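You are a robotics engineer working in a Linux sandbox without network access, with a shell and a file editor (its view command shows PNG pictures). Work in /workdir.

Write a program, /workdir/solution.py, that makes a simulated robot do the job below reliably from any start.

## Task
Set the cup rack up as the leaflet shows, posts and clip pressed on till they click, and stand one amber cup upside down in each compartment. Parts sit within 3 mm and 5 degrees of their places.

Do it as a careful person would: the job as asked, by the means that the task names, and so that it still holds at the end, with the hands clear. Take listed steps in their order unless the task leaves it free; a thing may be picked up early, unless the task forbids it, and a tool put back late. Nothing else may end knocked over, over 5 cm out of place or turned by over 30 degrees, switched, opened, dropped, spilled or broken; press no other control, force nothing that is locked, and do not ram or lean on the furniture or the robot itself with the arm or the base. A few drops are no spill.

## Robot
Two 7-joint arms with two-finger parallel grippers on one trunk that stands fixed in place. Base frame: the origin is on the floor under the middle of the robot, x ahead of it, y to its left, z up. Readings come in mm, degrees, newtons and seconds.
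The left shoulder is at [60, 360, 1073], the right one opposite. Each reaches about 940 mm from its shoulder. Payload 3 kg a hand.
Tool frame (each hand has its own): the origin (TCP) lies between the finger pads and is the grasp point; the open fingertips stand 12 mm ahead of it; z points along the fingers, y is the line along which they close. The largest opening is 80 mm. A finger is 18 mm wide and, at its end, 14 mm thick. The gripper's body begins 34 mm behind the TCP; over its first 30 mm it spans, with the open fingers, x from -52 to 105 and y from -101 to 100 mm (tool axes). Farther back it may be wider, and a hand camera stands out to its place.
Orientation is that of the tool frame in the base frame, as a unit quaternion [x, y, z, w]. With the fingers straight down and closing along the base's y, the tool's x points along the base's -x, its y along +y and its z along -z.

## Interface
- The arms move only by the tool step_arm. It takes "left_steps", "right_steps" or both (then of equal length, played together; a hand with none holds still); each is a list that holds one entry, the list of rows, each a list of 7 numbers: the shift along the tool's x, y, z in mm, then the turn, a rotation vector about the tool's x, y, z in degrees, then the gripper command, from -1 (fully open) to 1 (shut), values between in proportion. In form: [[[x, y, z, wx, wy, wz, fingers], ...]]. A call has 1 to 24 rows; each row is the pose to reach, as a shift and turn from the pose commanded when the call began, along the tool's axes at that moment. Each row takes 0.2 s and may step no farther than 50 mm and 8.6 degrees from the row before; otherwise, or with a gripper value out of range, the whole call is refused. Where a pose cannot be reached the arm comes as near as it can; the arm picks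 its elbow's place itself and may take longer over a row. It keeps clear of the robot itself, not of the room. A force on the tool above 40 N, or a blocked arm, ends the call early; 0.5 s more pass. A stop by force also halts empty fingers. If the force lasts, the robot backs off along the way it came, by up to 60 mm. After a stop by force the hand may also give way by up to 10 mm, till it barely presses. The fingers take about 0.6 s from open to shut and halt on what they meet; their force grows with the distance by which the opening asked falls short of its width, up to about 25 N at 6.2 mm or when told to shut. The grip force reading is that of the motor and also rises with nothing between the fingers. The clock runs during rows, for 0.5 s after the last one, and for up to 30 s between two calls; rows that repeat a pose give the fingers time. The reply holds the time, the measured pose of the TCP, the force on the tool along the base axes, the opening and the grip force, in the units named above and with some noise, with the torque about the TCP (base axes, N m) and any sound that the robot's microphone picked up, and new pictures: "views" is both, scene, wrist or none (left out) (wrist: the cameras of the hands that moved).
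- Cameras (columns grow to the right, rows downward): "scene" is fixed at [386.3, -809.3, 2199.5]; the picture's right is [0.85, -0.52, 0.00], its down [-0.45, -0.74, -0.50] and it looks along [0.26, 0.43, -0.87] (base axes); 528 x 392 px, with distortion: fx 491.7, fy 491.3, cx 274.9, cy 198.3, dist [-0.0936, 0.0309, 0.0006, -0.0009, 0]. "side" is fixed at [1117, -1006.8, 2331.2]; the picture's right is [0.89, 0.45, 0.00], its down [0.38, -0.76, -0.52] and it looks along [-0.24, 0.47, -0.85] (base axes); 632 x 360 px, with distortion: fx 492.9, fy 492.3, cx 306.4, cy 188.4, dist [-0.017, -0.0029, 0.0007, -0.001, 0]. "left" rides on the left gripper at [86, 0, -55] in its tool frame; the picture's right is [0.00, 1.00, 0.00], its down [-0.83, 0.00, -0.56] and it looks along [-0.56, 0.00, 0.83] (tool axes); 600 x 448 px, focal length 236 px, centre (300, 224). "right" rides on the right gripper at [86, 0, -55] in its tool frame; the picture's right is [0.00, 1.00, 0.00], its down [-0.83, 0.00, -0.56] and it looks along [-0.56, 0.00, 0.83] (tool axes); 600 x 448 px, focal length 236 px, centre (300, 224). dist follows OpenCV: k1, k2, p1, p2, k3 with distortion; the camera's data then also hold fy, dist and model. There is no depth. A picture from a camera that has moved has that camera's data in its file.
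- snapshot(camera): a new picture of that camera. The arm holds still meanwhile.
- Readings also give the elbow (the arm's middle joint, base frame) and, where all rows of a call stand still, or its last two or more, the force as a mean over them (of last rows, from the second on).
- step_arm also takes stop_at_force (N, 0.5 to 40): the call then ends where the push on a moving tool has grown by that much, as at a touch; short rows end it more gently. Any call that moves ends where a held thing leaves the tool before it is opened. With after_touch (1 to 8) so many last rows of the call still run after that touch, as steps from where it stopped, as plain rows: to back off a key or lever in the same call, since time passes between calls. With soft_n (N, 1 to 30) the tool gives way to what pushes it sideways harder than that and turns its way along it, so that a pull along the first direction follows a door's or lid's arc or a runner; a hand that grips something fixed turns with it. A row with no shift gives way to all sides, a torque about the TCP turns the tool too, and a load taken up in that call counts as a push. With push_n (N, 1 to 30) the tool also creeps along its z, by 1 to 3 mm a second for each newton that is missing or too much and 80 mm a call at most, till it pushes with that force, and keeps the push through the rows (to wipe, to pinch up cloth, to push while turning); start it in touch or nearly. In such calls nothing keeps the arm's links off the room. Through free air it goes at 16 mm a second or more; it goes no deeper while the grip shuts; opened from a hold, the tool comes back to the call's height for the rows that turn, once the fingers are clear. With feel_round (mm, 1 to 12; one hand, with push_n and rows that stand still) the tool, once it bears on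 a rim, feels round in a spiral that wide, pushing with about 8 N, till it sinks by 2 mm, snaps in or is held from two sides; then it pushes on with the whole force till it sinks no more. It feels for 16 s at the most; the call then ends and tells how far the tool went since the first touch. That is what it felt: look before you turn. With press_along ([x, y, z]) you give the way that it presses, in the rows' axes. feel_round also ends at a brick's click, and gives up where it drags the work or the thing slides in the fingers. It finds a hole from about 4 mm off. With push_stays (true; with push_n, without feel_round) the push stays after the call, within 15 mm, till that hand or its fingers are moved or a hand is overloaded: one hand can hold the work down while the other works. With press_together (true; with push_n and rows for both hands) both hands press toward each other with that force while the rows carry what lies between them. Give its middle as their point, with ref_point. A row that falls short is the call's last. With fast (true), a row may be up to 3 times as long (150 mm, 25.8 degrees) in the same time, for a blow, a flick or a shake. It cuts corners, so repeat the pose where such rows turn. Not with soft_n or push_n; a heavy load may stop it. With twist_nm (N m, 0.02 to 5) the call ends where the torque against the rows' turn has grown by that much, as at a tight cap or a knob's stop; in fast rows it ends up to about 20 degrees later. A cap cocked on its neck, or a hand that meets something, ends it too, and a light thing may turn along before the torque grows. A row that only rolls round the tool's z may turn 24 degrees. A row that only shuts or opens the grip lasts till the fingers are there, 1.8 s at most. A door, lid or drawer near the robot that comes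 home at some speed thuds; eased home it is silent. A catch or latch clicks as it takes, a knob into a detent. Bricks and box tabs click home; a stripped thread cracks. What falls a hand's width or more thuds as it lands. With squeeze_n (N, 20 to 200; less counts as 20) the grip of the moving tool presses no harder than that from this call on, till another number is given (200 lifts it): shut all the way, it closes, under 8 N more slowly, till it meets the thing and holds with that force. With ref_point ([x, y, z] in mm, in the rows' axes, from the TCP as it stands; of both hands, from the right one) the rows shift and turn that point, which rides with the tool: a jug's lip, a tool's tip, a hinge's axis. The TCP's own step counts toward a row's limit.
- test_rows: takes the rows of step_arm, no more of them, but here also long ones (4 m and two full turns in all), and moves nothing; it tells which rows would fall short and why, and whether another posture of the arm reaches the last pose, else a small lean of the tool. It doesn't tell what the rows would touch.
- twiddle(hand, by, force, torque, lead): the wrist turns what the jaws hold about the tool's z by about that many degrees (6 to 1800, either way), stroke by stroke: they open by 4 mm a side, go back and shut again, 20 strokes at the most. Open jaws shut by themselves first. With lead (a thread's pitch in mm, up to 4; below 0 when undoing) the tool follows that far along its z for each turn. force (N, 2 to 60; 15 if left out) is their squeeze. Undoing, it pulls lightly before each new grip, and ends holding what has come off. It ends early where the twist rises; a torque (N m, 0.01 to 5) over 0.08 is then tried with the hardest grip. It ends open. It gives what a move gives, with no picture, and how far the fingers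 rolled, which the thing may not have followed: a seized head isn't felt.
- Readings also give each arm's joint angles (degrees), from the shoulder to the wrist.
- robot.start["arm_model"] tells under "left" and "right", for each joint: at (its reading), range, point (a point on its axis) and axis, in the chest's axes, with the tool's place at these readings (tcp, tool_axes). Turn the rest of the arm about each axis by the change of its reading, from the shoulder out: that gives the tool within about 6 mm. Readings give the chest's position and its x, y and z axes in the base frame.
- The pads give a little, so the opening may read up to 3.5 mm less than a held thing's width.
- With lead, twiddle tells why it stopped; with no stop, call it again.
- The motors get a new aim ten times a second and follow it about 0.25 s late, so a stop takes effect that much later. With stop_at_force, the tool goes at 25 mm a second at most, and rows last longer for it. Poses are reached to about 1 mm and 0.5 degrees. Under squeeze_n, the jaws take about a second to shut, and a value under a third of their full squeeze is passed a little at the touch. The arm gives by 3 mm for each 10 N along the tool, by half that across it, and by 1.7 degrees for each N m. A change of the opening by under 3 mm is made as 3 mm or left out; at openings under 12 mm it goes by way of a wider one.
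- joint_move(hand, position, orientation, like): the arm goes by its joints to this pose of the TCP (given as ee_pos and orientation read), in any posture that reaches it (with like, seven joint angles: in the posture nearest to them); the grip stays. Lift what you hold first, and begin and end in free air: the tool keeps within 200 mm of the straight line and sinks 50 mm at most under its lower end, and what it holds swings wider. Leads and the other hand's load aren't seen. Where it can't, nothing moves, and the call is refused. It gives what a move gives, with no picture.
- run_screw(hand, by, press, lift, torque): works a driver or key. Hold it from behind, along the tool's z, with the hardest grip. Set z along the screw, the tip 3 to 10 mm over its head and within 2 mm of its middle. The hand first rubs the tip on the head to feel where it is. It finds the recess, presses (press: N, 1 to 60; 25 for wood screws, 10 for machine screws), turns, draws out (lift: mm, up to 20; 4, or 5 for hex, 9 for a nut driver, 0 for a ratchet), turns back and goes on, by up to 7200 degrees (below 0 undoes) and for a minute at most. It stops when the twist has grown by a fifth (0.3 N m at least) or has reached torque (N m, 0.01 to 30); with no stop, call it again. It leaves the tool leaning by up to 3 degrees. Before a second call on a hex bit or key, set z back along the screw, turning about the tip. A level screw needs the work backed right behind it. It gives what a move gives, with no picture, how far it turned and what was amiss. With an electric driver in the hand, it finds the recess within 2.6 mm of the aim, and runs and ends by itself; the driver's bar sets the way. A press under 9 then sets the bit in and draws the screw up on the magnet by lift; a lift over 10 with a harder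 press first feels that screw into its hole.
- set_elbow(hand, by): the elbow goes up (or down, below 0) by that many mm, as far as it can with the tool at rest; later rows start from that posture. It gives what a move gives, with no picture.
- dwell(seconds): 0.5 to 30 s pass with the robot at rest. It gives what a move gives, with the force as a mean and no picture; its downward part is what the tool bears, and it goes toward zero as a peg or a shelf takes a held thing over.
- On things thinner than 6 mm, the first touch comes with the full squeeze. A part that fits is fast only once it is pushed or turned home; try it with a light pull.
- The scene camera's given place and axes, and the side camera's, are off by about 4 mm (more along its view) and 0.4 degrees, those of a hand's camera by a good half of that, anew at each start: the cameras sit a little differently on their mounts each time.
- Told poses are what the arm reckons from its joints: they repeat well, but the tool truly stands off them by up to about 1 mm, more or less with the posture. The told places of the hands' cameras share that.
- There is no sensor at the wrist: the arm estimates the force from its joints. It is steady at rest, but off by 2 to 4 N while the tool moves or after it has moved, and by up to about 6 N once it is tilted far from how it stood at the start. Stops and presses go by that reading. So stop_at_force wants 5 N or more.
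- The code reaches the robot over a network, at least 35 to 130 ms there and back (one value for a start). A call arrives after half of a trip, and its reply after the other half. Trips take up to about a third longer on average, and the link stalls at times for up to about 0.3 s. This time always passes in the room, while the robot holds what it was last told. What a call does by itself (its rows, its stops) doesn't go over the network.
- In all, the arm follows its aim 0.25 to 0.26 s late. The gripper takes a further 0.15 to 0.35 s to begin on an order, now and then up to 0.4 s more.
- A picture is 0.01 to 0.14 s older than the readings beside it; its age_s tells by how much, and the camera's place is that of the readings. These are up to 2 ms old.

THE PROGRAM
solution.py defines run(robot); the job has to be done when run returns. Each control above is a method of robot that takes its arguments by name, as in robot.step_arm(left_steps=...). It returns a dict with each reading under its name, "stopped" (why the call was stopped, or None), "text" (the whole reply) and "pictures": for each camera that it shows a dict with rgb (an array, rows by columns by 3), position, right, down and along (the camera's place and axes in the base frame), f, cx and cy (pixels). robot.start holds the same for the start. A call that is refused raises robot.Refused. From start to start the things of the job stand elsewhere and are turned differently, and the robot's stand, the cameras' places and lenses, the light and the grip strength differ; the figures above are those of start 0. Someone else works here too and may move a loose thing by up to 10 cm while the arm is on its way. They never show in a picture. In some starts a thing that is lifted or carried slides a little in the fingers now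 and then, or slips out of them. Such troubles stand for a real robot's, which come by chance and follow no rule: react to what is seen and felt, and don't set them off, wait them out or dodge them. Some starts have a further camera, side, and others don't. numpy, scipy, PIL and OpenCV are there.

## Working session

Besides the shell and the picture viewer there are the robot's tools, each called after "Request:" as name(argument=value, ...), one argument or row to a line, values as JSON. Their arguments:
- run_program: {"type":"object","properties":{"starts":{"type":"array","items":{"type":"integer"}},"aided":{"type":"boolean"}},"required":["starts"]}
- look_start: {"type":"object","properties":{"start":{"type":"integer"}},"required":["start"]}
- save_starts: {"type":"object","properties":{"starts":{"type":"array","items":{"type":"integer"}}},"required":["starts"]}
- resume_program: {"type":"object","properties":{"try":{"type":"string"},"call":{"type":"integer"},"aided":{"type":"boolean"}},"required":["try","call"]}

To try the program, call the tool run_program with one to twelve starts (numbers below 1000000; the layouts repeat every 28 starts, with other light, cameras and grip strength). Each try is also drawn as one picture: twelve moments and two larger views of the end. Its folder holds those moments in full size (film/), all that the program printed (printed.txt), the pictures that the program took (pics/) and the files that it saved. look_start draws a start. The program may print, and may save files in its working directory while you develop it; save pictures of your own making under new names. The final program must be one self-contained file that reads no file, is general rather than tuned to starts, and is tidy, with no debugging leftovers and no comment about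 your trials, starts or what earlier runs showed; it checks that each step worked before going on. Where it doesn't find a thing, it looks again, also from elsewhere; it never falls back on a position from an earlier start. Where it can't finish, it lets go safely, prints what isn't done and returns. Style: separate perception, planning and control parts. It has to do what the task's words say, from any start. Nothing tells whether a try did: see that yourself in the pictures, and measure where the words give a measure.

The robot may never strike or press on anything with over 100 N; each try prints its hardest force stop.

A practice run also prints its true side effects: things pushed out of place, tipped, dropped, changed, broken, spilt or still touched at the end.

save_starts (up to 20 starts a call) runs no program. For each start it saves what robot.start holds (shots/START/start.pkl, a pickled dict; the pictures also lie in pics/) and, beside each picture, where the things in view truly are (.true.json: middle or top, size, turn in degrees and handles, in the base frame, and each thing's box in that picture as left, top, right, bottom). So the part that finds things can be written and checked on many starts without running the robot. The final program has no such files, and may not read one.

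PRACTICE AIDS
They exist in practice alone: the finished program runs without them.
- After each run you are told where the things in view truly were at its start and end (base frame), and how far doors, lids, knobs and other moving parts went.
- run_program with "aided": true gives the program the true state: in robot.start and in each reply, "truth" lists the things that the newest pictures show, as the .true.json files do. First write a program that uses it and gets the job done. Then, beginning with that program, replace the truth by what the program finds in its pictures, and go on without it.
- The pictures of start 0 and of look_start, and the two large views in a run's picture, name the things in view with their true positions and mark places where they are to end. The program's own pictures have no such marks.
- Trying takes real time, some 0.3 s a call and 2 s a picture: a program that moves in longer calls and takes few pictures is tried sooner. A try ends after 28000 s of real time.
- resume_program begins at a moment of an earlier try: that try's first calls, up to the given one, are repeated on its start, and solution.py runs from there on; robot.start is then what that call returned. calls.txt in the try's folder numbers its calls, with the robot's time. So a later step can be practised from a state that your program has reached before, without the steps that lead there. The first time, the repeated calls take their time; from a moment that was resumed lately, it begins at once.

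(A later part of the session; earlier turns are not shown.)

```bash
cd /workdir/dev; cat src/00* src/10_geometry.py src/20_shapes.py
```

```text
"""Sets the cup rack up as its leaflet shows and stands a cup in each compartment.

Lengths are in mm and angles in degrees. A pose is a 4 x 4 matrix.
"""
from dataclasses import dataclass, field
from functools import lru_cache
from itertools import product

import cv2
import numpy as np
from scipy.ndimage import maximum_filter, maximum_filter1d
from scipy.spatial.transform import Rotation

# ======================================================================================
# Geometry
# ======================================================================================

UP = np.array([0.0, 0.0, 1.0])


def pose(position=(0, 0, 0), rotation=None):
    result = np.eye(4)
    result[:3, 3] = position
    if rotation is not None:
        result[:3, :3] = rotation
    return result


def shift(x=0.0, y=0.0, z=0.0):
    return pose((x, y, z))


def turn(x=0.0, y=0.0, z=0.0):
    """The turn by a rotation vector."""
    return pose(rotation=cv2.Rodrigues(np.radians([x, y, z]))[0])


def nudge(step):
    """The pose of six numbers: a shift and a rotation vector."""
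    return shift(*step[:3]) @ turn(*step[3:6])


def as_step(motion):
    """The inverse of nudge."""
    return np.r_[motion[:3, 3], Rotation.from_matrix(motion[:3, :3]).as_rotvec(degrees=True)]


def inverse(motion):
    back = motion[:3, :3].T
    return pose(-back @ motion[:3, 3], back)


def apply(motion, points):
    return np.asarray(points, float) @ motion[:3, :3].T + motion[:3, 3]


def upright(x, y, z, yaw=0.0):
    return shift(x, y, z) @ turn(z=yaw)


def yaw_of(motion):
    return np.degrees(np.arctan2(motion[1, 0], motion[0, 0]))


def tilt_of(motion):
    """The angle between a pose's z axis and the vertical."""
    return np.degrees(np.arccos(np.clip(motion[2, 2], -1, 1)))


def unit(vectors):
    return vectors / np.maximum(np.linalg.norm(vectors, axis=-1, keepdims=True), 1e-9)


def apart(first, second):
    """The distance and the angle between two poses."""
    step = as_step(inverse(first) @ second)
    return np.linalg.norm(step[:3]), np.linalg.norm(step[3:])


def between(first, second, share):
    return first @ nudge(share * as_step(inverse(first) @ second))


# A solid is convex: an array of planes (normal, offset) whose values are negative inside it.

def box(xs, ys, zs):
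    planes = []
    for axis, span in zip(np.eye(3), (xs, ys, zs)):
        planes += [[*-axis, min(span)], [*axis, -max(span)]]
    return np.array(planes)


def frustum(r0, z0, r1, z1):
    slope = (r1 - r0) / (z1 - z0)
    sides = [[np.cos(a), np.sin(a), -slope, slope * z0 - r0] for a in np.radians(np.arange(0, 360, 22.5))]
    return np.array(sides + [[0, 0, -1, z0], [0, 0, 1, -z1]])


def hidden_by(solids, eye, points, margin=0.0):
    """Which points the solids, grown by a margin, hide from the eye."""
    rays = points - eye
    ends = 1 - 0.5 / np.linalg.norm(rays, axis=1)
    hidden = np.zeros(len(points), bool)
    for planes in solids:
        height = planes[:, :3] @ eye + planes[:, 3] - margin
        rate = rays @ planes[:, :3].T
        rate[np.abs(rate) < 1e-9] = 1e-9
        crossing = -height / rate
        enter = np.where(rate < 0, crossing, 0).max(axis=1)
        leave = np.where(rate > 0, crossing, 1).min(axis=1)
        hidden |= np.maximum(enter, 0) < np.minimum(leave, ends)
    return hidden


def clearance(solids, points):
    """A lower bound of the distance from the points to the solids; negative where one is inside."""
    return min((points @ planes[:, :3].T + planes[:, 3]).max(axis=1).min() for planes in solids)


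# An outline is an array of edge samples: a point, the direction of the edge there, and the
# direction toward its brighter side (zero where that depends on what lies behind).

def line(start, end, spacing=4.0, bright=(0, 0, 0)):
    start, end = np.array(start, float), np.array(end, float)
    count = max(1, round(np.linalg.norm(end - start) / spacing))
    shares = (np.arange(count)[:, None] + 0.5) / count
    return np.c_[start + shares * (end - start), np.tile([*unit(end - start), *bright], (count, 1))]


def polyline(corners, spacing=4.0, bright=(0, 0, 0)):
    return np.vstack([line(a, b, spacing, bright) for a, b in zip(corners, corners[1:])])


def circle(radius, z, count, bright_outside=0):
    angles = np.linspace(0, 2 * np.pi, count, endpoint=False)
    outward = np.c_[np.cos(angles), np.sin(angles), np.zeros(count)]
    return np.c_[radius * outward + z * UP, np.cross(UP, outward), bright_outside * outward]


def moved(outline, x=0.0, y=0.0, z=0.0):
    return outline + np.r_[x, y, z, np.zeros(6)]


def mirrored(outline, *axes):
    """The outline with its mirror images across the given axes."""
    for axis in axes:
        flip = np.ones(9)
        flip[axis::3] = -1
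        outline = np.vstack([outline, outline * flip])
    return outline


def flanks(r0, z0, r1, z1, eye, spacing=2.5):
    """The two lines along which the eye sees a frustum end."""
    slope = (r1 - r0) / (z1 - z0)
    cosine = (r0 + slope * (eye[2] - z0)) / max(np.hypot(eye[0], eye[1]), 1e-6)
    if abs(cosine) >= 1:
        return np.zeros((0, 9))
    angles = np.arctan2(eye[1], eye[0]) + np.array([-1, 1]) * np.arccos(cosine)
    return np.vstack([line((r0 * c, r0 * s, z0), (r1 * c, r1 * s, z1), spacing)
                      for c, s in zip(np.cos(angles), np.sin(angles))])


def lattice(xs, ys, zs):
    return np.array(list(product(xs, ys, zs)), float)


# ======================================================================================
# Shapes of the kit and of the hands
#
# A thing's origin is the middle of its foot and z is up. The x axes of the rack and the
# tray point away from their fronts; dividers and the clip are long along y.
# ======================================================================================

RACK_HALF = (115.0, 135.0)
RACK_WALL, RACK_FLOOR, RACK_HEIGHT = 6.0, 6.0, 62.0
CELL = (218 / 3, 258 / 3)
SOCKET = (105.0, 125.0)
TRAY_HALF, TRAY_HEIGHT = (137.0, 140.0), 8.0
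DIVIDER_HEIGHT = 44.0
POST_PEG, POST_SHOULDER, POST_HEIGHT = 10.0, 55.0, 60.0
CLIP_LEGS, CLIP_HEIGHT = 16.0, 28.0
CUP_HEIGHT, MAT_HEIGHT = 92.0, 10.0


@dataclass(eq=False)
class Shape:
    name: str
    colour: str
    solids: list
    edges: np.ndarray
    body: np.ndarray = None
    rounds: tuple = ()
    width: float = 0.0
    height: float = 0.0

    def outline(self, eye):
        return np.vstack([self.edges] + [flanks(*section, eye) for section in self.rounds])


def rack_shape():
    (a, b), top = RACK_HALF, RACK_HEIGHT
    ia, ib = a - RACK_WALL, b - RACK_WALL
    quarter = [
        polyline([(a, 0, top), (a, b, top), (0, b, top)], 3),
        polyline([(ia, 0, top), (ia, b - 20, top), (a - 20, b - 20, top), (a - 20, ib, top), (0, ib, top)], 3,
                 bright=(1, 1, 0)),
        moved(circle(5.6, top, 12, bright_outside=1), *SOCKET),
        line((a, b, 3), (a, b, top), 6),
    ]
    mesh_x, mesh_y = CELL[0] / 5, CELL[1] / 6
    for i, j, side in product(range(1, 8, 2), range(0, 9, 2), (-1, 1)):
        x, y = i * mesh_x, (j + 0.5) * mesh_y
        quarter.append([[x + side * (mesh_x / 2 - 2), y, RACK_FLOOR, 0, 1, 0, side, 0, 0],
                        [x, y + side * (mesh_y / 2 - 2), RACK_FLOOR, 1, 0, 0, 0, side, 0]])
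    solids = [box((s * ia, s * a), (-b, b), (0, top)) for s in (-1, 1)]
    solids += [box((-a, a), (s * ib, s * b), (0, top)) for s in (-1, 1)]
    solids += [box((s * (a - 20), s * a), (t * (b - 20), t * b), (0, top)) for s in (-1, 1) for t in (-1, 1)]
    rim = mirrored(polyline([(a - 3, 20, top), (a - 3, b - 3, top), (0, b - 3, top)], 14), 0, 1)
    return Shape("rack", "tan", solids, mirrored(np.vstack(quarter), 0, 1), rim[:, :3], height=top)


def tray_shape():
    (a, b), top = TRAY_HALF, TRAY_HEIGHT
    edges = np.vstack([line((a, 0, top), (a, b - 14, top)), line((0, b, top), (a - 14, b, top))])
    rim = mirrored(polyline([(a - 6, 0, top), (a - 6, b - 6, top), (0, b - 6, top)], 14), 0, 1)
    return Shape("tray", "orange", [box((-a, a), (-b, b), (0, top))], mirrored(edges, 0, 1), rim[:, :3], height=top)


def divider_shape(name, colour, half, cell, notches_up):
    top, notch = DIVIDER_HEIGHT, cell / 2
    profile = [(0, top), (notch - 4.8, top), (notch - 2.3, top - 4), (notch - 2.3, top / 2),
               (notch + 2.3, top / 2), (notch + 2.3, top - 4), (notch + 4.8, top), (half - 3, top),
               (half, top - 3), (half, 3), (half - 3, 0), (0, 0)]
    face = [polyline([(2, y, z if notches_up else top - z) for y, z in profile], 3)]
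    angles = np.radians([0, 45, 90, 135, 180])
    arch = np.c_[np.zeros(5), 5.5 * np.cos(angles), 5.5 + 5.5 * np.sin(angles)]
    window = polyline([*arch, *-arch, arch[0]], 5)
    face += [moved(window, 2, y, top / 2) for y in (19, cell - 19, cell, cell + 19)]
    face.append(moved(window[window[:, 1] > 0], 2, 0, top / 2))
    body = lattice([0], np.linspace(4 - half, half - 4, 20), (5, top - 5))
    return Shape(name, colour, [box((-2, 2), (-half, half), (0, top))], mirrored(np.vstack(face), 0, 1),
                 body, width=4.0, height=top)


def post_shape():
    rounds = ((4.8, 1.5, 4.8, POST_PEG), (9, POST_PEG, 9, POST_SHOULDER), (4.8, POST_SHOULDER, 4.8, POST_HEIGHT))
    edges = np.vstack([circle(9, POST_PEG, 20), circle(9, POST_SHOULDER, 20), circle(4.8, POST_HEIGHT, 10)])
    return Shape("post", "green", [frustum(*section) for section in rounds], edges,
                 lattice((-4, 4), (-4, 4), np.linspace(15, 50, 6)), rounds, width=18.0, height=POST_HEIGHT)


def clip_shape():
    top = CLIP_HEIGHT
    edges = np.vstack([polyline([(6, 0, 0), (6, 20, 0), (6, 20, top), (6, 0, top)], 2),
                       line((0, 20, top), (6, 20, top), 2)])
    return Shape("clip", "red", [box((-6, 6), (-20, 20), (0, top))], mirrored(edges, 0, 1),
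                 lattice((-3, 3), np.linspace(-16, 16, 5), (6, 15, 24)), width=12.0, height=top)


def cup_shape():
    rounds = ((28, 0, 22, CUP_HEIGHT),)
    edges = np.vstack([circle(28, 0, 48), circle(22, CUP_HEIGHT, 48)])
    body = np.vstack([circle(17, z, 8) for z in (10, 35, 60, 85)])[:, :3]
    return Shape("cup", "amber", [frustum(*rounds[0])], edges, body, rounds, width=46.0, height=CUP_HEIGHT)


RACK, TRAY, POST, CLIP, CUP = rack_shape(), tray_shape(), post_shape(), clip_shape(), cup_shape()
LONG_DIVIDER = divider_shape("long divider", "grey", 128.0, CELL[1], notches_up=True)
SHORT_DIVIDER = divider_shape("short divider", "blue", 108.0, CELL[0], notches_up=False)
DIVIDERS = (LONG_DIVIDER, SHORT_DIVIDER)


def hand_solids(gap, with_camera=True):
    """The hand in its tool frame."""
    half = gap / 2
    solids = [box((-12, 12), (-101, 101), (-46, -34)), box((-19, 19), (-101, 101), (-112, -44)),
              box((-53, -28), (-24, 24), (-82, -41)), frustum(48, -270, 48, -105)]
    for s in (-1, 1):
        solids += [box((-9, 9), (s * half, s * (half + 14)), (-6, 12)),
                   box((-10, 10), (s * (half + 8), s * (half + 21)), (-16, -6)),
                   box((-11, 11), (s * (half + 11), s * (half + 27)), (-34, -15))]
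    if with_camera:
        solids += [box((70, 112), (-15, 15), (-84, -46)), box((20, 80), (-10, 10), (-100, -66))]
    return solids


def pads_shape(gap):
    """The edges of the finger pads that a hand's own camera sees."""
    y = gap / 2
    edges = [line((5.6, y + 1, 11.4), (5.6, y + 8.5, 11.4), 0.8, (0, 0, 1)),
             line((8.75, y + 9.5, -5), (8.75, y + 9.5, 8), 1.2, (0, 1, 0)),
             line((-8.75, y + 0.1, -5.5), (-8.75, y + 0.1, 0), 1.0, (0, -1, 0)),
             line((-8.75, y + 1, -6.1), (-8.75, y + 7.5, -6.25), 0.8, (-1, 0, 0)),
             line((-7.5, y + 8.7, -6), (7.5, y + 8.7, -6), 1.5, (0, 1, 0))]
    return Shape("pads", "dark", [], mirrored(np.vstack(edges), 1))

cat: 'src/00*': No such file or directory
```

```bash
cd /workdir/dev; cat src/30_vision.py src/40_finding.py src/50_world.py
```

```text
# ======================================================================================
# Perception: pictures, colours and the fitting of shapes to edges
# ======================================================================================

def ramp(values, low, high):
    return np.clip((values - low) / (high - low), 0, 1)


def sample(image, pixels):
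    """The image at pixel positions of any array shape; zero outside it."""
    flat = np.clip(pixels.reshape(-1, 2), -9, 9999).astype(np.float32)
    padded = np.zeros((-(-max(len(flat), 1) // 512) * 512, 2), np.float32)
    padded[:len(flat)] = flat
    values = cv2.remap(image, padded.reshape(-1, 512, 2), None, cv2.INTER_LINEAR)
    return values.reshape(-1, *image.shape[2:])[:len(flat)].reshape(*pixels.shape[:-1], *image.shape[2:])


class View:
    """A picture of a hand camera, with the hands as they stood when it was taken."""

    def __init__(self, picture, side, hands, mount=np.eye(4), gains=(1, 1, 1)):
        axes = Rotation.from_matrix(np.array([picture[k] for k in ("right", "down", "along")], float).T)
        self.told = pose(picture["position"], axes.as_matrix())
        self.focal = picture["f"]
        self.centre = np.array([picture["cx"], picture["cy"]]) - 0.5
        self.side, self.hands = side, hands
        self.tool, self.gap = hands[side]
        self.raw = np.asarray(picture["rgb"])[..., :3]
        self.correct(mount, gains)

    def correct(self, mount, gains):
        """Applies the camera's mounting error (a pose in the tool frame) and its white balance."""
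        self.camera = self.tool @ mount @ inverse(self.tool) @ self.told
        self.eye = self.camera[:3, 3]
        self.rgb = cv2.GaussianBlur(self.raw.astype(np.float32) * np.float32(gains), (0, 0), 0.6)
        self._masks = {}

    def pixels(self, local):
        """Pixel positions of points in the camera's frame."""
        return local[..., :2] / np.maximum(local[..., 2:], 1e-3) * self.focal + self.centre

    def project(self, points):
        return self.pixels(apply(inverse(self.camera), points))

    def onto_level(self, pixels, z):
        """Where the rays through the pixels meet a level plane."""
        rays = np.c_[(pixels - self.centre) / self.focal, np.ones(len(pixels))] @ self.camera[:3, :3].T
        return self.eye + rays * (z - self.eye[2]) / np.minimum(rays[:, 2:], -1e-3)

    def framed(self, pixels, border=4):
        return np.all((pixels > border) & (pixels < np.array(self.raw.shape[1::-1]) - 1 - border), axis=-1)

    def sees(self, points, others=()):
        """Which points lie in the picture and behind neither a hand nor another (shape, pose)."""
        seen = self.framed(self.project(points))
        screens = [(hand_solids(gap, side != self.side), tool, 1.5 if side == self.side else 4.0)
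                   for side, (tool, gap) in self.hands.items()]
        for solids, place, margin in screens + [(shape.solids, place, 0.5) for shape, place in others]:
            back = inverse(place)
            seen[seen] = ~hidden_by(solids, apply(back, self.eye), apply(back, points[seen]), margin)
        return seen

    def mask(self, colour):
        """How well each pixel has a colour, from 0 to 1."""
        if colour not in self._masks:
            self._masks[colour] = colour_mask(self.rgb, colour).astype(np.float32)
        return self._masks[colour]


def colour_mask(rgb, colour):
    hue, saturation, value = cv2.split(cv2.cvtColor(rgb, cv2.COLOR_RGB2HSV))
    hue = np.where(hue > 320, hue - 360, hue)
    if colour == "dark":
        return 1 - ramp(value, 70, 110)
    if colour == "grey":
        return 1 - ramp(saturation, 0.5, 0.7)
    hues, least = {"tan": ((24, 32, 58, 75), 0.14), "orange": ((6, 12, 32, 38), 0.45),
                   "amber": ((4, 10, 34, 40), 0.55), "red": ((-25, -15, 7, 12), 0.35),
                   "green": ((65, 85, 160, 175), 0.25), "blue": ((195, 205, 255, 285), 0.22)}[colour]
    fit = ramp(hue, *hues[:2]) * (1 - ramp(hue, *hues[2:])) * ramp(saturation, least, least + 0.12)
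    if colour == "tan":
        fit *= 1 - ramp(saturation, 0.62, 0.78)
    return fit * ramp(value, 12, 30)


def colour_share(views, shape, place, others=()):
    """The share of a shape's visible body that has its colour, and the share that is visible."""
    points = apply(place, shape.body)
    values = [sample(view.mask(shape.colour), view.project(points[view.sees(points, others)])) for view in views]
    seen = max(len(v) for v in values) / len(points)
    return (float(np.concatenate(values).mean()) if seen else 0.0), seen


PROFILE_STEP = 0.5


@dataclass
class Sighting:
    """A shape in a view. `place` gives its pose for the unknowns of a fit."""
    view: View
    shape: Shape
    place: callable
    others: tuple = ()
    screened: bool = True

    def profiles(self, unknowns, reach):
        """Edge strength across each visible edge, within `reach` pixels, and how the edge moves with the unknowns."""
        view, place = self.view, self.place(unknowns)
        eye = apply(inverse(place), view.eye)
        outline = self.shape.outline(eye)
        outline = outline[~hidden_by(self.shape.solids, eye, outline[:, :3], -0.25 - 0.012 * self.shape.width)]
        if self.screened:
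            outline = outline[view.sees(apply(place, outline[:, :3]), self.others)]
        points = outline[:, :3]
        pixels = view.project(apply(place, points))
        along = unit(view.project(apply(place, points + 0.1 * outline[:, 3:6])) - pixels)
        across = along[:, ::-1] * [-1, 1]
        brighter = ((view.project(apply(place, points + 0.1 * outline[:, 6:])) - pixels) * across).sum(axis=1)
        slopes = np.zeros((len(points), len(unknowns)))
        for k, step in enumerate(0.01 * np.eye(len(unknowns))):
            slopes[:, k] = ((view.project(apply(self.place(unknowns + step), points)) - pixels) * across).sum(1) / 0.01

        offsets = np.arange(-reach - 2, reach + 2.01, PROFILE_STEP)
        spots = pixels[:, None] + offsets[:, None] * across[:, None]
        before, middle, after = (sample(view.rgb, spots + t * along[:, None]) for t in (-1, 0, 1))
        colours = (before + middle + after) / 3
        steps = colours[:, 5:-3] - colours[:, 3:-5]
        rise = np.linalg.norm(steps, axis=2) * (steps.sum(axis=2) * brighter[:, None] >= -1e-6)
        drift = np.linalg.norm(after - before, axis=2)[:, 4:-4] / 2
        floor = 5 + 0.06 * colours[:, 4:-4].mean(axis=2)
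        strength = rise ** 2 / (rise ** 2 + floor ** 2 + 4 * drift ** 2)
        tinted = sample(view.mask(self.shape.colour), spots)
        strength *= 0.25 + 0.75 * np.maximum(tinted[:, :-8], tinted[:, 8:])
        strength *= view.framed(spots[:, 4:-4], 2)
        return rise, strength * (rise >= maximum_filter1d(rise, 7, axis=1)), slopes


@dataclass
class Fit:
    unknowns: np.ndarray
    support: float
    edges: int
    doubt: np.ndarray


def search_edges(peaks, slopes, spans, reach):
    """The change of the unknowns, within their spans, that lays the most edges on those seen."""
    thin = max(1, len(peaks) // 300)
    peaks, slopes = peaks[::thin], slopes[::thin]
    pace = np.maximum(np.sqrt(np.mean(slopes ** 2, axis=0)), 1e-6)
    counts = np.minimum(np.ceil(spans * pace / 0.7), 15000 ** (1 / np.count_nonzero(spans)) // 2).astype(int)
    grid = np.stack(np.meshgrid(*[np.linspace(-s, s, 2 * n + 1) for s, n in zip(spans, counts)]), -1)
    grid = grid.reshape(-1, len(spans))
    blur = max(0.7, 0.8 * np.max(spans * pace / np.maximum(counts, 1))) / PROFILE_STEP
    wide = np.pad(peaks, ((0, 0), (12, 12)))
    wide = np.max([np.roll(wide, k, axis=1) * np.exp(-0.5 * (k / blur) ** 2) for k in range(-10, 11)], axis=0)
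    columns = np.clip(np.rint((grid @ slopes.T + reach) / PROFILE_STEP) + 12, 0, wide.shape[1] - 1).astype(int)
    scores = wide[np.arange(len(peaks)), columns].mean(axis=1)
    scores -= 0.01 * ((grid / np.maximum(spans, 1e-6)) ** 2).sum(axis=1)
    return grid[np.argmax(scores)]


def fit_edges(sightings, spread, spans=None):
    """Fits the unknowns, expected within `spread` of zero, so that the shapes' edges meet those seen.

    With `spans`, the unknowns are first searched that far to either side.
    """
    spread = np.asarray(spread, float)
    unknowns = np.zeros(len(spread))

    def measure(reach):
        return [np.vstack(part) for part in zip(*(s.profiles(unknowns, reach) for s in sightings))]

    slopes = measure(1)[2]
    if len(slopes) < 10:
        return Fit(unknowns, 0.0, 0, spread)
    if spans is not None:
        spans = np.asarray(spans, float)
        reach = int(np.clip(np.percentile(np.abs(slopes) @ spans, 90), 4, 45))
        unknowns = search_edges(*measure(reach)[1:], spans, reach)

    reach, support, normal = 4, 0.0, np.diag(spread ** -2.0)
    for tolerances in ((1.5, 1.2, 0.9), (0.8, 0.6, 0.5, 0.5)):
        rise, peaks, slopes = measure(reach)
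        if len(slopes) < 10:
            return Fit(unknowns, 0.0, 0, spread)
        bend = np.minimum(rise[:, :-2] - 2 * rise[:, 1:-1] + rise[:, 2:], -1e-6)
        fraction = np.clip(0.5 * (rise[:, :-2] - rise[:, 2:]) / bend, -0.5, 0.5)
        found = (np.arange(1, rise.shape[1] - 1) + fraction) * PROFILE_STEP - reach
        change, rows = np.zeros(len(spread)), np.arange(len(slopes))
        for tolerance in tolerances:
            weights = peaks[:, 1:-1] * np.exp(-0.5 * ((found - (slopes @ change)[:, None]) / tolerance) ** 2)
            best = weights.argmax(axis=1)
            weighted = slopes.T * weights[rows, best]
            normal = weighted @ slopes + np.diag(spread ** -2.0)
            change = np.linalg.solve(normal, weighted @ found[rows, best] - unknowns / spread ** 2)
            support = float(weights[rows, best].mean())
        unknowns = unknowns + change
    return Fit(unknowns, support, len(slopes), np.sqrt(np.diag(np.linalg.inv(normal))))


def alone(shape):
    return [(shape, np.eye(4))]


def placed_at(place, members):
    return [(shape, place @ own) for shape, own in members]


def fit_pose(views, members, guess, spread, spans=None, others=(), pivot=None):
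    """Refines the pose of a rigid group of (shape, pose in the group).

    The unknowns are a shift and a turn in the frame `pivot`, by default the group's own.
    """
    pivot = guess if pivot is None else pivot
    rest = inverse(pivot) @ guess
    sightings = []
    for k, (shape, own) in enumerate(members):
        screens = [*others, *placed_at(guess, members[:k] + members[k + 1:])]
        sightings += [Sighting(view, shape, lambda step, tail=rest @ own: pivot @ nudge(step) @ tail, screens)
                      for view in views]
    fit = fit_edges(sightings, spread, spans)
    return pivot @ nudge(fit.unknowns) @ rest, fit


def pads_sighting(view):
    """The view's own finger pads, for a fit whose first six unknowns move the camera in the tool frame."""
    return Sighting(view, pads_shape(view.gap), lambda x: view.tool @ inverse(nudge(x)), screened=False)


# ======================================================================================
# Perception: finding things
# ======================================================================================

TABLE_HEIGHT = 740.0
WORK_AREA = ((560.0, 1040.0), (-700.0, 500.0))
ON_LEVEL = (6, 6, 1.5, 0.15, 0.15, 3)


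def white_gains(view, level):
    """Channel gains that turn the bare table top grey."""
    points = lattice(*[np.arange(*span, 12) for span in WORK_AREA], [level])
    colours = sample(view.raw.astype(np.float32), view.project(points[view.sees(points)]))
    bright, dim = colours.max(axis=1), colours.min(axis=1)
    plain = colours[(dim > 0.75 * bright) & (bright > 90) & (bright < 245)]
    if len(plain) < 30:
        return np.ones(3)
    middle = np.median(plain / plain.mean(axis=1, keepdims=True), axis=0)
    return 1 / middle


def evidence(view, colour, level):
    """Per pixel: above zero where it has the colour, below where it has not, zero where a hand hides the table."""
    rows, columns = np.mgrid[4:view.raw.shape[0]:8, 4:view.raw.shape[1]:8]
    clear = view.sees(view.onto_level(np.c_[columns.ravel(), rows.ravel()], level)).reshape(rows.shape)
    clear = cv2.resize(clear.astype(np.float32), view.raw.shape[1::-1])
    return cv2.GaussianBlur((view.mask(colour) - 0.5) * clear, (0, 0), 1.5)


def rim_scores(maps, shape, poses, border):
    """For level poses (x, y, z, yaw): how much the shape's rim has its colour while a border round it has not."""
    cos, sin = np.cos(np.radians(poses[:, 3:])), np.sin(np.radians(poses[:, 3:]))

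    def placed(points):
        x, y, z = points.T
        return np.stack([cos * x - sin * y, sin * x + cos * y, 0 * cos + z], -1) + poses[:, None, :3]

    rim = shape.body[::2]
    around = rim * [*(1 + border / np.abs(rim[:, :2]).max(axis=0)), 1]
    rings = [placed(points) for points in (rim, around, around * [1, 1, 0])]
    scores = np.zeros(len(poses))
    for view, image in maps:
        on_rim, by_rim, by_foot = (sample(image, view.project(ring)) for ring in rings)
        scores += (on_rim - np.minimum(by_rim, by_foot)).mean(axis=1)
    return scores


def find_level_thing(views, members, level, others=(), yaws=np.arange(-42, 43, 6.0)):
    """Searches the work area for the rack or the tray, the first of the members. Returns its pose and the fit."""
    shape = members[0][0]
    maps = [(view, evidence(view, shape.colour, level)) for view in views]
    xs, ys = [np.arange(low + 70, high - 70, 14) for low, high in WORK_AREA]
    poses = np.array(list(product(xs, ys, [level], yaws)))
    scores = rim_scores(maps, shape, poses, 24)
    peaks = np.flatnonzero(scores >= maximum_filter(scores.reshape(len(xs), len(ys), -1), 3).ravel())
    fine = np.array(list(product(np.arange(-21, 22, 3), np.arange(-21, 22, 3), [0], np.arange(-6, 6.1, 1.5))))
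    results = []
    for peak in peaks[np.argsort(-scores[peaks])[:3]]:
        near = poses[peak] + fine
        guess = upright(*near[np.argmax(rim_scores(maps, shape, near, 10))])
        for spans in ((8, 8, 0, 0, 0, 3), (32, 32, 0, 0, 0, 0), (17, 17, 0, 0, 0, 0), (4, 4, 4, 0, 0, 0)):
            guess, fit = fit_pose(views, members, guess, ON_LEVEL, spans, others)
        results.append((guess, fit))
    return max(results, key=lambda result: result[1].support * min(1, result[1].edges / 150))


def calibrate_mount(views, rack):
    """The mounting error of one hand's camera, from its finger pads and the level rack in its views."""
    def seen_rack(view):
        return lambda x: view.tool @ inverse(nudge(x)) @ inverse(view.tool) @ rack @ nudge(x[6:])

    sightings = [pads_sighting(view) for view in views] * 2 + [Sighting(v, RACK, seen_rack(v)) for v in views]
    fit = fit_edges(sightings, (2, 2, 2, 0.4, 0.4, 0.4, 5, 5, 5, 0.001, 0.001, 2))
    return nudge(fit.unknowns), rack @ nudge(fit.unknowns[6:])


def shift_of_mount(views):
    """A first estimate of a camera's mounting error, from the finger pads alone."""
    fit = fit_edges([pads_sighting(view) for view in views], (5, 5, 5, 0.01, 0.01, 0.01), (9, 6, 9, 0, 0, 0))
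    return nudge(fit.unknowns)


# ======================================================================================
# What is known of the table
# ======================================================================================

@dataclass(eq=False)
class Seat:
    """A place in the rack, given in the rack's frame."""
    name: str
    shape: Shape
    place: np.ndarray


def leaflet_seats():
    """The places in the order of the leaflet's steps."""
    depths, sides = {1: "far", 0: "middle", -1: "near"}, {1: "left", 0: "middle", -1: "right"}
    seats = [Seat(f"{depths[i]} long divider", LONG_DIVIDER, upright(i * CELL[0] / 2, 0, RACK_FLOOR))
             for i in (1, -1)]
    seats += [Seat(f"{sides[j]} short divider", SHORT_DIVIDER, upright(0, j * CELL[1] / 2, RACK_FLOOR, 90))
              for j in (1, -1)]
    seats += [Seat(f"{depths[i]} {sides[j]} post", POST, upright(i * SOCKET[0], j * SOCKET[1], RACK_HEIGHT - POST_PEG))
              for i, j in ((1, -1), (1, 1), (-1, 1), (-1, -1))]
    seats.append(Seat("clip", CLIP, upright(RACK_WALL / 2 - RACK_HALF[0], 0, RACK_HEIGHT - CLIP_LEGS)))
    seats += [Seat(f"{depths[i]} {sides[j]} cup", CUP, upright(i * (CELL[0] + 0.4), j * (CELL[1] + 0.4), RACK_FLOOR))
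              for i in (1, 0, -1) for j in (1, 0, -1)]
    return seats


TRAY_STANDS = ([(LONG_DIVIDER, shift(x, 0, TRAY_HEIGHT)) for x in (-36.5, 11.5)]
               + [(SHORT_DIVIDER, shift(x, 0, TRAY_HEIGHT)) for x in (59.5, 107.5)]
               + [(POST, shift(-98.5, y, TRAY_HEIGHT)) for y in (-37.7, 12.3, 62.3, 112.3)]
               + [(CLIP, shift(-98.5, -102, TRAY_HEIGHT))])


@dataclass(eq=False)
class Thing:
    """A thing whose pose `own` is given on its carrier (the rack or the tray), or else in the base frame."""
    shape: Shape
    own: np.ndarray
    carrier: "Thing" = None
    seat: Seat = None

    @property
    def pose(self):
        return self.own if self.carrier is None else self.carrier.pose @ self.own

    def put(self, place, carrier=None, seat=None):
        self.own = place if carrier is None else inverse(carrier.pose) @ place
        self.carrier, self.seat = carrier, seat


@dataclass
class World:
    level: float = TABLE_HEIGHT
    rack: Thing = None
    tray: Thing = None
    parts: list = field(default_factory=list)

    def things(self):
        return [thing for thing in (self.rack, self.tray, *self.parts) if thing]

    def load(self, carrier):
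        return [part for part in self.parts if part.carrier is carrier]

    def members(self, carrier, without=()):
        return alone(carrier.shape) + [(part.shape, part.own) for part in self.load(carrier) if part not in without]

    def others(self, *without):
        return [(thing.shape, thing.pose) for thing in self.things() if thing not in without]

    def filled(self, seat):
        return any(part.seat is seat for part in self.parts)
```

```bash
cd /workdir/dev; cat src/60_planning.py src/70_arms.py devlog.py e4.py lib.py build.sh
```

```text
# ======================================================================================
# Planning: reach, free room and grasps
# ======================================================================================

SHOULDERS = {"left": np.array([60.0, 360.0, 1073.0]), "right": np.array([60.0, -360.0, 1073.0])}
OTHER = {"left": "right", "right": "left"}
OUTWARD = {"left": 1, "right": -1}
ARM_LENGTH, WRIST_TO_TCP, WRIST_OFFSET = 719.0, 207.0, 88.0
CAMERA_PLACE, CAMERA_LEAN = np.array([86.0, 0.0, -55.0]), 34.0


def pointing(yaw, lean=0.0):
    """The tool looking along `yaw` with its fingers down, leant forward about their closing line."""
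    return turn(z=yaw) @ turn(y=180 - lean)


def looking_at(target, yaw, elevation, distance):
    """The tool pose whose camera looks down at the target by `elevation`, along `yaw`."""
    tool = pointing(yaw, 90 - elevation - CAMERA_LEAN)
    eye = apply(pose(target) @ turn(z=yaw) @ turn(y=elevation), (-distance, 0, 0))
    return pose(eye) @ tool @ pose(-CAMERA_PLACE)


def bearing(side, point):
    away = point - SHOULDERS[side]
    return np.degrees(np.arctan2(away[1], away[0]))


def spare_reach(side, tool):
    """By how much the arm is short of being stretched at a tool pose; negative where it cannot get there."""
    to_shoulder = apply(inverse(tool), SHOULDERS[side]) + [0, 0, WRIST_TO_TCP]
    roll = OUTWARD[side] * np.degrees(np.arctan2(to_shoulder[1], to_shoulder[0]))
    if not -85 < roll < 150:
        return -100.0
    return ARM_LENGTH - np.hypot(np.hypot(*to_shoulder[:2]) - WRIST_OFFSET, to_shoulder[2])


def obstacle_points(others):
    points = [apply(place, shape.edges[:, :3]) for shape, place in others]
    points += [apply(place, circle(r, z, 12)[:, :3]) for shape, place in others for r0, z0, r1, z1 in shape.rounds
               for r, z in np.linspace((r0, z0), (r1, z1), 2 + int((z1 - z0) / 10))]
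    return np.vstack(points)


def free_room(tool, gap, obstacles, level):
    """The room between the hand and the obstacle points or the table while it comes straight down to a pose."""
    solids = hand_solids(gap)
    corners = lattice((-9, 9), (-gap / 2 - 14, gap / 2 + 14), [12])
    corners = np.vstack([corners, lattice((-19, 19), (-101, 101), [-40]), lattice((-53, 100), (-20, 20), [-43])])
    lowest = apply(tool, corners)[:, 2].min()
    near = obstacles[(obstacles[:, 2] > lowest - 10) & (np.linalg.norm(obstacles - tool[:3, 3], axis=1) < 170)]
    if not len(near):
        return min(lowest - level, 10.0)
    swept = np.vstack([near - rise * UP for rise in (0, 12, 30)])
    return min(lowest - level, clearance(solids, apply(inverse(tool), swept)), 10.0)


@dataclass
class Transfer:
    """How a hand takes a part and brings it to a goal: the tool's poses there and the opening to come with."""
    side: str
    part: Thing
    take: np.ndarray
    leave: np.ndarray
    opening: float
    cost: float


def grasps(shape):
    """Tool poses in a standing part's frame, each with what speaks against it."""
    if shape in DIVIDERS:
        for offset, lean in product((0, 20, -20), (0, 6, 12, 18)):
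            yield shift(0, offset, shape.height - 4) @ pointing(-90, lean), 0.1 * abs(offset) + 0.3 * lean
    elif shape is CLIP:
        for lean in (0, 10, 20):
            yield shift(z=shape.height - 1) @ pointing(-90, lean), 0.3 * lean
    elif shape is POST:
        for lean in (0, 8, 16, 24, 32):
            yield shift(z=POST_SHOULDER - 6) @ pointing(0, lean) @ shift(z=-3), 0.3 * lean
    else:
        for lean in (0, 5, 10, 15, 20):
            yield shift(z=shape.height - 11) @ pointing(0, lean) @ shift(z=-3), 0.3 * lean


def spins(shape):
    """The turns about its own z that leave a shape as it is."""
    return [turn(z=angle) for angle in range(0, 360, 15 if shape.rounds else 180)]


def opening_for(shape):
    return shape.width + 14


def strain(side, tool, gap, obstacles, level):
    """What speaks against a tool pose; infinite where the hand cannot get there."""
    spare = spare_reach(side, tool)
    if spare < 8:
        return np.inf
    room = free_room(tool, gap, obstacles, level)
    if room < 1.5:
        return np.inf
    to_shoulder = apply(inverse(tool), SHOULDERS[side])
    roll = abs(np.degrees(np.arctan2(to_shoulder[1], to_shoulder[0])))
    return 0.4 * max(0, 30 - spare) + max(0, 8 - room) + 0.01 * roll


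def plan_transfer(world, parts, goal, sides=("left", "right")):
    """The easiest way to bring one of the parts to the goal pose with one grasp, or None."""
    best = None
    for part in parts:
        shape, opening = part.shape, opening_for(part.shape)
        obstacles = obstacle_points(world.others(part))
        for side, (grasp, cost) in product(sides, grasps(shape)):
            ends = []
            for place in (goal, part.pose):
                if cost < (best.cost if best else np.inf):
                    tools = [place @ spin @ grasp for spin in spins(shape)]
                    strains = [strain(side, tool, opening, obstacles, world.level) for tool in tools]
                    ends.append(tools[int(np.argmin(strains))])
                    cost += min(strains)
            if cost < (best.cost if best else np.inf):
                best = Transfer(side, part, ends[1], ends[0], opening, cost)
    return best


# ======================================================================================
# Control: the arms
# ======================================================================================

MAX_ROWS = 24


class Arm:
    """One arm with its hand and camera, and their newest readings."""

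    def __init__(self, arms, side):
        self.arms, self.side = arms, side
        self.mount, self.gains = np.eye(4), np.ones(3)
        self.read(arms.robot.start)
        self.opening = self.gap

    def read(self, reply):
        rotation = Rotation.from_quat(reply[f"{self.side}_orientation"]).as_matrix()
        self.tool = pose(reply[f"{self.side}_ee_pos"], rotation)
        self.gap = reply[f"{self.side}_finger_gap"]
        self.force = np.array(reply[f"{self.side}_wrist_force"])

    def play(self, path, **options):
        """Runs through up to MAX_ROWS tool poses."""
        fingers = float(np.clip(1 - self.opening / 40, -1, 1))
        rows = [[*as_step(inverse(self.tool) @ tool).tolist(), fingers] for tool in path]
        return self.arms.call("step_arm", **{f"{self.side}_steps": [rows]}, **options)

    def move(self, *waypoints, pace=30.0, **options):
        """Goes straight from waypoint to waypoint by at most `pace` a row, easing in and out."""
        stations = [self.tool, *waypoints]
        lengths = [max(distance / pace, angle / 8.0, 1e-3) for distance, angle in map(apart, stations, waypoints)]
        path = []
        for k, length in enumerate(lengths):
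            speeds = [0.4] * (k == 0) + [1.0] * int(np.ceil(length - 0.4 * (k == 0) - 0.4)) + [0.4]
            path += [between(stations[k], stations[k + 1], share) for share in np.cumsum(speeds) / np.sum(speeds)]
        for piece in np.array_split(np.array(path), -(-len(path) // MAX_ROWS)):
            reply = self.play(piece, **options)
            if reply["stopped"] or apart(self.tool, piece[-1])[0] > 15:
                break
        return reply

    def rise(self, height, **options):
        return self.move(shift(z=height) @ self.tool, **options)

    def travel(self, goal, height, **options):
        """Goes to the goal with the TCP no lower than `height` on the way."""
        stations = [shift(z=height - tool[2, 3]) @ tool for tool in (self.tool, goal) if tool[2, 3] < height - 2]
        return self.move(*stations, goal, **options)

    def set_fingers(self, opening):
        self.opening = opening
        return self.play([self.tool] * 3)

    def look(self):
        picture = self.arms.robot.snapshot(camera=self.side)["pictures"][self.side]
        hands = {arm.side: (arm.tool, arm.gap) for arm in self.arms.values()}
        return View(picture, self.side, hands, self.mount, self.gains)


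class Arms(dict):
    """Both arms by their sides."""

    def __init__(self, robot):
        self.robot = robot
        super().__init__({side: Arm(self, side) for side in SHOULDERS})

    def call(self, control, **arguments):
        reply = getattr(self.robot, control)(**arguments)
        for arm in self.values():
            arm.read(reply)
        return reply




# ---- development logging ----
import pickle as _pk, time as _tm, sys as _sys, os as _os
np.set_printoptions(precision=2,suppress=True,linewidth=170)
_st={'n':0,'t0':_tm.time()}
def dbg(*a):
    with open('log.txt','a') as f: print(*a,file=f)
def _where():
    f=_sys._getframe(2);n=[]
    while f and f.f_code.co_name!='run':
        if f.f_code.co_name not in('play','move','rise','<listcomp>'): n.append(f.f_code.co_name)
        f=f.f_back
    return '/'.join(n[:2][::-1])
_call=Arms.call
def _c(self,control,**kw):
    r=_call(self,control,**kw);_st['n']+=1
    side='left' if 'left_steps' in kw or kw.get('hand')=='left' else 'right';a=self[side]
    extra={k:v for k,v in r.items() if v and not k.startswith(('left','right','chest')) and k not in('text','time','truth','pictures')}
    dbg(f"#{_st['n']} t={r['time']} w={_tm.time()-_st['t0']:.0f} {_where()} {side[0].upper()}",a.tool[:3,3],'gap',a.gap,'F',a.force,{k:v for k,v in kw.items() if 'steps' not in k} or '',extra or '')
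    return r
Arms.call=_c
_look=Arm.look
def _l(self):
    v=_look(self);_st['n']+=1
    _os.makedirs('views',exist_ok=True)
    w=_st.get('world')
    _pk.dump(dict(raw=cv2.imencode('.png',v.raw)[1],told=v.told,f=v.focal,side=v.side,hands=v.hands,mount=self.mount,gains=self.gains,
        things=[(t.shape.name,t.pose) for t in w.things()] if w else []),open(f"views/{_st['n']:03d}.pkl",'wb'))
    dbg(f"#{_st['n']} look {self.side} {_where()}")
    return v
Arm.look=_l
_winit=World.__init__
def _wi(self,*a,**k): _winit(self,*a,**k);_st.setdefault('world',self)
World.__init__=_wi
def track(world,views,carrier,spans=(5,5,0,0,0,2)):
    old=carrier.own
    carrier.own,f=fit_pose(views,world.members(carrier),upright(*old[:2,3],world.level,yaw_of(old)),ON_LEVEL,spans,world.others(carrier,*world.load(carrier)))
    dbg('  track',carrier.shape.name,as_step(carrier.own),'d',as_step(inverse(old)@carrier.own),round(f.support,2),f.edges)
def run(robot):
    arms=Arms(robot);L,R=arms['left'],arms['right'];w=World()
    R.travel(looking_at((790,-130,770),10,70,290),960);vr=R.look()
    R.travel(looking_at((790,-130,770),50,45,380),960);vr2=R.look()
    L.travel(looking_at((790,-100,770),-45,55,330),960);vl=L.look()
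    L.travel(looking_at((790,190,750),0,65,300),960);vl2=L.look()
    for a,vs in ((R,[vr,vr2]),(L,[vl,vl2])):
        a.mount=shift_of_mount(vs);a.gains=white_gains(vs[0],740)
        for v in vs:v.correct(a.mount,a.gains)
        P,f=find_level_thing(vs,alone(RACK),740)
        m,P=calibrate_mount(vs,upright(*P[:3,3],yaw_of(P)));a.mount=m@a.mount
        for v in vs:v.correct(a.mount,a.gains)
        dbg(as_step(a.mount),as_step(P),f.support)
    w.level=P[2,3];w.rack=Thing(RACK,P)
    T,f=find_level_thing([vl2],alone(TRAY)+TRAY_STANDS,w.level);w.tray=Thing(TRAY,T);dbg(as_step(T),f.support)
    w.parts=[Thing(s,o,w.tray) for s,o in TRAY_STANDS]
    w.parts+=[Thing(CUP,upright(*t['centre'][:2],750)) for t in robot.start['truth'] if t['name']=='amber cup']
    # rack
    g=shift(-112,0,58)@pointing(90)
    R.opening=24;R.travel(shift(z=40)@P@g,900);track(w,[R.look()],w.rack)
    R.move(w.rack.pose@g,stop_at_force=10);R.set_fingers(0)
    goal=upright(695,-122,w.rack.pose[2,3],0);R.move(goal@g,pace=8);R.set_fingers(24);R.rise(70);w.rack.own=goal;track(w,[R.look()],w.rack)
    R.opening=80
    watch={'right':looking_at((695,-122,800),50,33,390),'left':looking_at((695,-122,800),-50,33,390)}
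    park={'right':shift(500,-420,980)@pointing(20),'left':shift(470,420,980)@pointing(-20)}
    R.travel(watch['right'],900)
    # tray
    g=shift(-36.5,0,48)@pointing(-90)
    L.opening=20;L.travel(shift(z=60)@T@g,880);track(w,[L.look()],w.tray)
    L.move(w.tray.pose@g,stop_at_force=10);L.set_fingers(0)
    goal=w.tray.pose@shift(718-T[0,3]);L.move(goal@g,pace=8);L.set_fingers(20);L.rise(70);w.tray.own=goal;track(w,[L.look()],w.tray)
    for seat in leaflet_seats():
        sh=seat.shape
        tr=plan_transfer(w,[p for p in w.parts if p.shape is sh and not p.seat],w.rack.pose@seat.place)
        dbg('==',seat.name,tr and (tr.side,tr.cost,180-tilt_of(tr.take),yaw_of(tr.take)-180,yaw_of(tr.leave)-180,spare_reach(tr.side,tr.take),spare_reach(tr.side,tr.leave)))
        A,B=arms[tr.side],arms[OTHER[tr.side]];part=tr.part
        B.opening=80
        if tr.side=='right' and sh is not CUP: B.travel(park['left'],900)
        elif apart(B.tool,watch[B.side])[0]>5: B.travel(watch[B.side],900)
        grasp=inverse(part.pose)@tr.take
        A.opening=tr.opening;A.travel(shift(z=45)@tr.take,890)
        v=A.look()
        if part.carrier: track(w,[v],part.carrier)
        P,f=fit_pose([v],alone(sh),part.pose,(2,2,1,.2,.2,.5),(3,3,0,0,0,0),w.others(part));dbg('  part',as_step(inverse(part.pose)@P),f.support,f.edges,colour_share([v],sh,P,w.others(part)))
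        if sh is CUP: part.put(P)
        A.move(part.pose@grasp,stop_at_force=10);A.set_fingers(0)
        held=inverse(A.tool)@part.pose
        A.rise(25,pace=6)
        depth={POST:10,CLIP:16,CUP:56}.get(sh,56)
        hang=A.tool[2,3]-(A.tool@held)[2,3]
        A.travel(shift(z=depth+6)@tr.leave,hang+(865 if sh not in DIVIDERS else 825),pace=22)
        if apart(B.tool,watch[B.side])[0]>5: B.travel(watch[B.side],900)
        for it in range(2):
            part.put(A.tool@held);va,vb=A.look(),B.look()
            track(w,[vb],w.rack);rb=w.rack.own;track(w,[va],w.rack)
            vb.camera=w.rack.own@inverse(rb)@vb.camera;vb.eye=vb.camera[:3,3]
            P,f=fit_pose([va,vb],alone(sh),part.pose,(3,1,3,1,4,1),(4,0,6,0,4,0),w.others(part),A.tool)
            dbg('  held',f.unknowns,round(f.support,2),f.edges,f.doubt)
            held=inverse(A.tool)@P
            goal=w.rack.pose@seat.place;sp=yaw_of(inverse(goal)@P)
            goal=goal@turn(z=sp if sh.rounds else 180*round(sp/180))
            dbg('  off',as_step(inverse(goal)@P))
            if it==0:
                t=goal@inverse(held);A.move(shift(z=depth+14)@t,shift(z=depth+4)@t,pace=5)
                if sh is CUP: break
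        t=goal@inverse(held)
        A.move(shift(z=depth)@t,shift(z=-4)@t,pace=5,stop_at_force=8);dbg('  left',as_step(inverse(goal)@A.tool@held))
        if sh in (POST,CLIP):
            A.rise(-(A.tool[2,3]-t[2,3])-11,pace=1.5,stop_at_force=30);dbg('  left',as_step(inverse(goal)@A.tool@held))
            A.rise(6,pace=2)
        A.set_fingers(sh.width+10);A.rise(60,pace=15)
        part.put(goal,w.rack,seat)
        va=A.look();track(w,[va],w.rack)
        P,f=fit_pose([va],alone(sh),part.pose,(2,2,3,1,1,1),(2,2,6,0,0,0),w.others(part));dbg('  seated',f.unknowns,round(f.support,2),f.edges)
    R.travel(looking_at((695,-122,770),0,75,280),950);R.look()
import glob,sys,pickle,json,time
for f in sorted(glob.glob('/workdir/dev/src/[1-8]*.py')): exec(compile(open(f).read(),f,'exec'))
from montage import mont
def shot(s,side):
    d=pickle.load(open(f'/workdir/shots/{s}/start.pkl','rb'))
    hands={h:(pose(d[h+'_ee_pos'],Rotation.from_quat(d[h+'_orientation']).as_matrix()),d[h+'_finger_gap']) for h in('left','right')}
    return View(d['pictures'][side],side,hands)
def truth(s): return json.load(open(f'/workdir/shots/{s}/pics/000_scene.true.json'))['things']
def draw(view,items,sc=2,crop=None,others=(),label=None):
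    im=cv2.resize(view.raw,None,fx=sc,fy=sc,interpolation=cv2.INTER_CUBIC)
    cols=[(0,255,255),(255,0,255),(255,255,0),(0,255,0)]
    for k,(sh,pl) in enumerate(items):
        eye=apply(inverse(pl),view.eye);o=sh.outline(eye);o=o[~hidden_by(sh.solids,eye,o[:,:3],-0.25-0.012*sh.width)]
        P=apply(pl,o[:,:3])
        if sh.name!='pads': P=P[view.sees(P,others)]
        for u in (view.project(P)+.5)*sc-.5: cv2.circle(im,(int(u[0]*16),int(u[1]*16)),12,cols[k%4],-1,cv2.LINE_AA,4)
    if crop is not None:
        c=view.project(np.array(crop[0],float))*sc;w,h=crop[1:]
        im=cv2.getRectSubPix(im,(w,h),(float(round(c[0])),float(round(c[1]))))
    im=im[::-1,::-1].copy()
    if label: cv2.putText(im,str(label),(3,14),0,0.5,(255,255,0),1)
    return im
np.set_printoptions(precision=2,suppress=True,linewidth=170)
def oldview(path,gap=80):
    p=json.load(open(path[:-4]+'.json'));p['rgb']=cv2.imread(path)[...,::-1].copy();side=path.split('_')[-1][:-4]
    v0=shot(0,side);rel=inverse(v0.tool)@v0.told
    cam=pose(p['position'],Rotation.from_matrix(np.array([p[k] for k in('right','down','along')]).T).as_matrix())
    return View(p,side,{side:(cam@inverse(rel),gap)})
def resid(sg,x,reach=3):
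    rise,pk,sl=sg.profiles(x,reach)
    bend = np.minimum(rise[:, :-2] - 2 * rise[:, 1:-1] + rise[:, 2:], -1e-6)
    fr = np.clip(0.5 * (rise[:, :-2] - rise[:, 2:]) / bend, -0.5, 0.5)
    found = (np.arange(1, rise.shape[1] - 1) + fr) * .5 - reach
    w=pk[:,1:-1]*np.exp(-.5*(found/1.5)**2);b=w.argmax(1);r=np.arange(len(b))
    return found[r,b],w[r,b]
SH={s.name:s for s in (RACK,TRAY,POST,CLIP,CUP,*DIVIDERS)}
def rv(run,n):
    d=pickle.load(open(glob.glob(f'/workdir/runs/{run:03d}_*/views/{n:03d}.pkl')[0],'rb'))
    T=d['told'];p=dict(rgb=cv2.imdecode(d['raw'],1),position=T[:3,3],right=T[:3,0],down=T[:3,1],along=T[:3,2],f=d['f'],cx=300,cy=224)
    v=View(p,d['side'],d['hands'],d['mount'],d['gains']);v.things=[(SH[a],b) for a,b in d['things']];v.n=n;return v
#!/bin/bash
cd /workdir/dev; cat src/*.py "$@" > ../solution.py; python3 -m py_compile ../solution.py && rm -rf ../__pycache__
```

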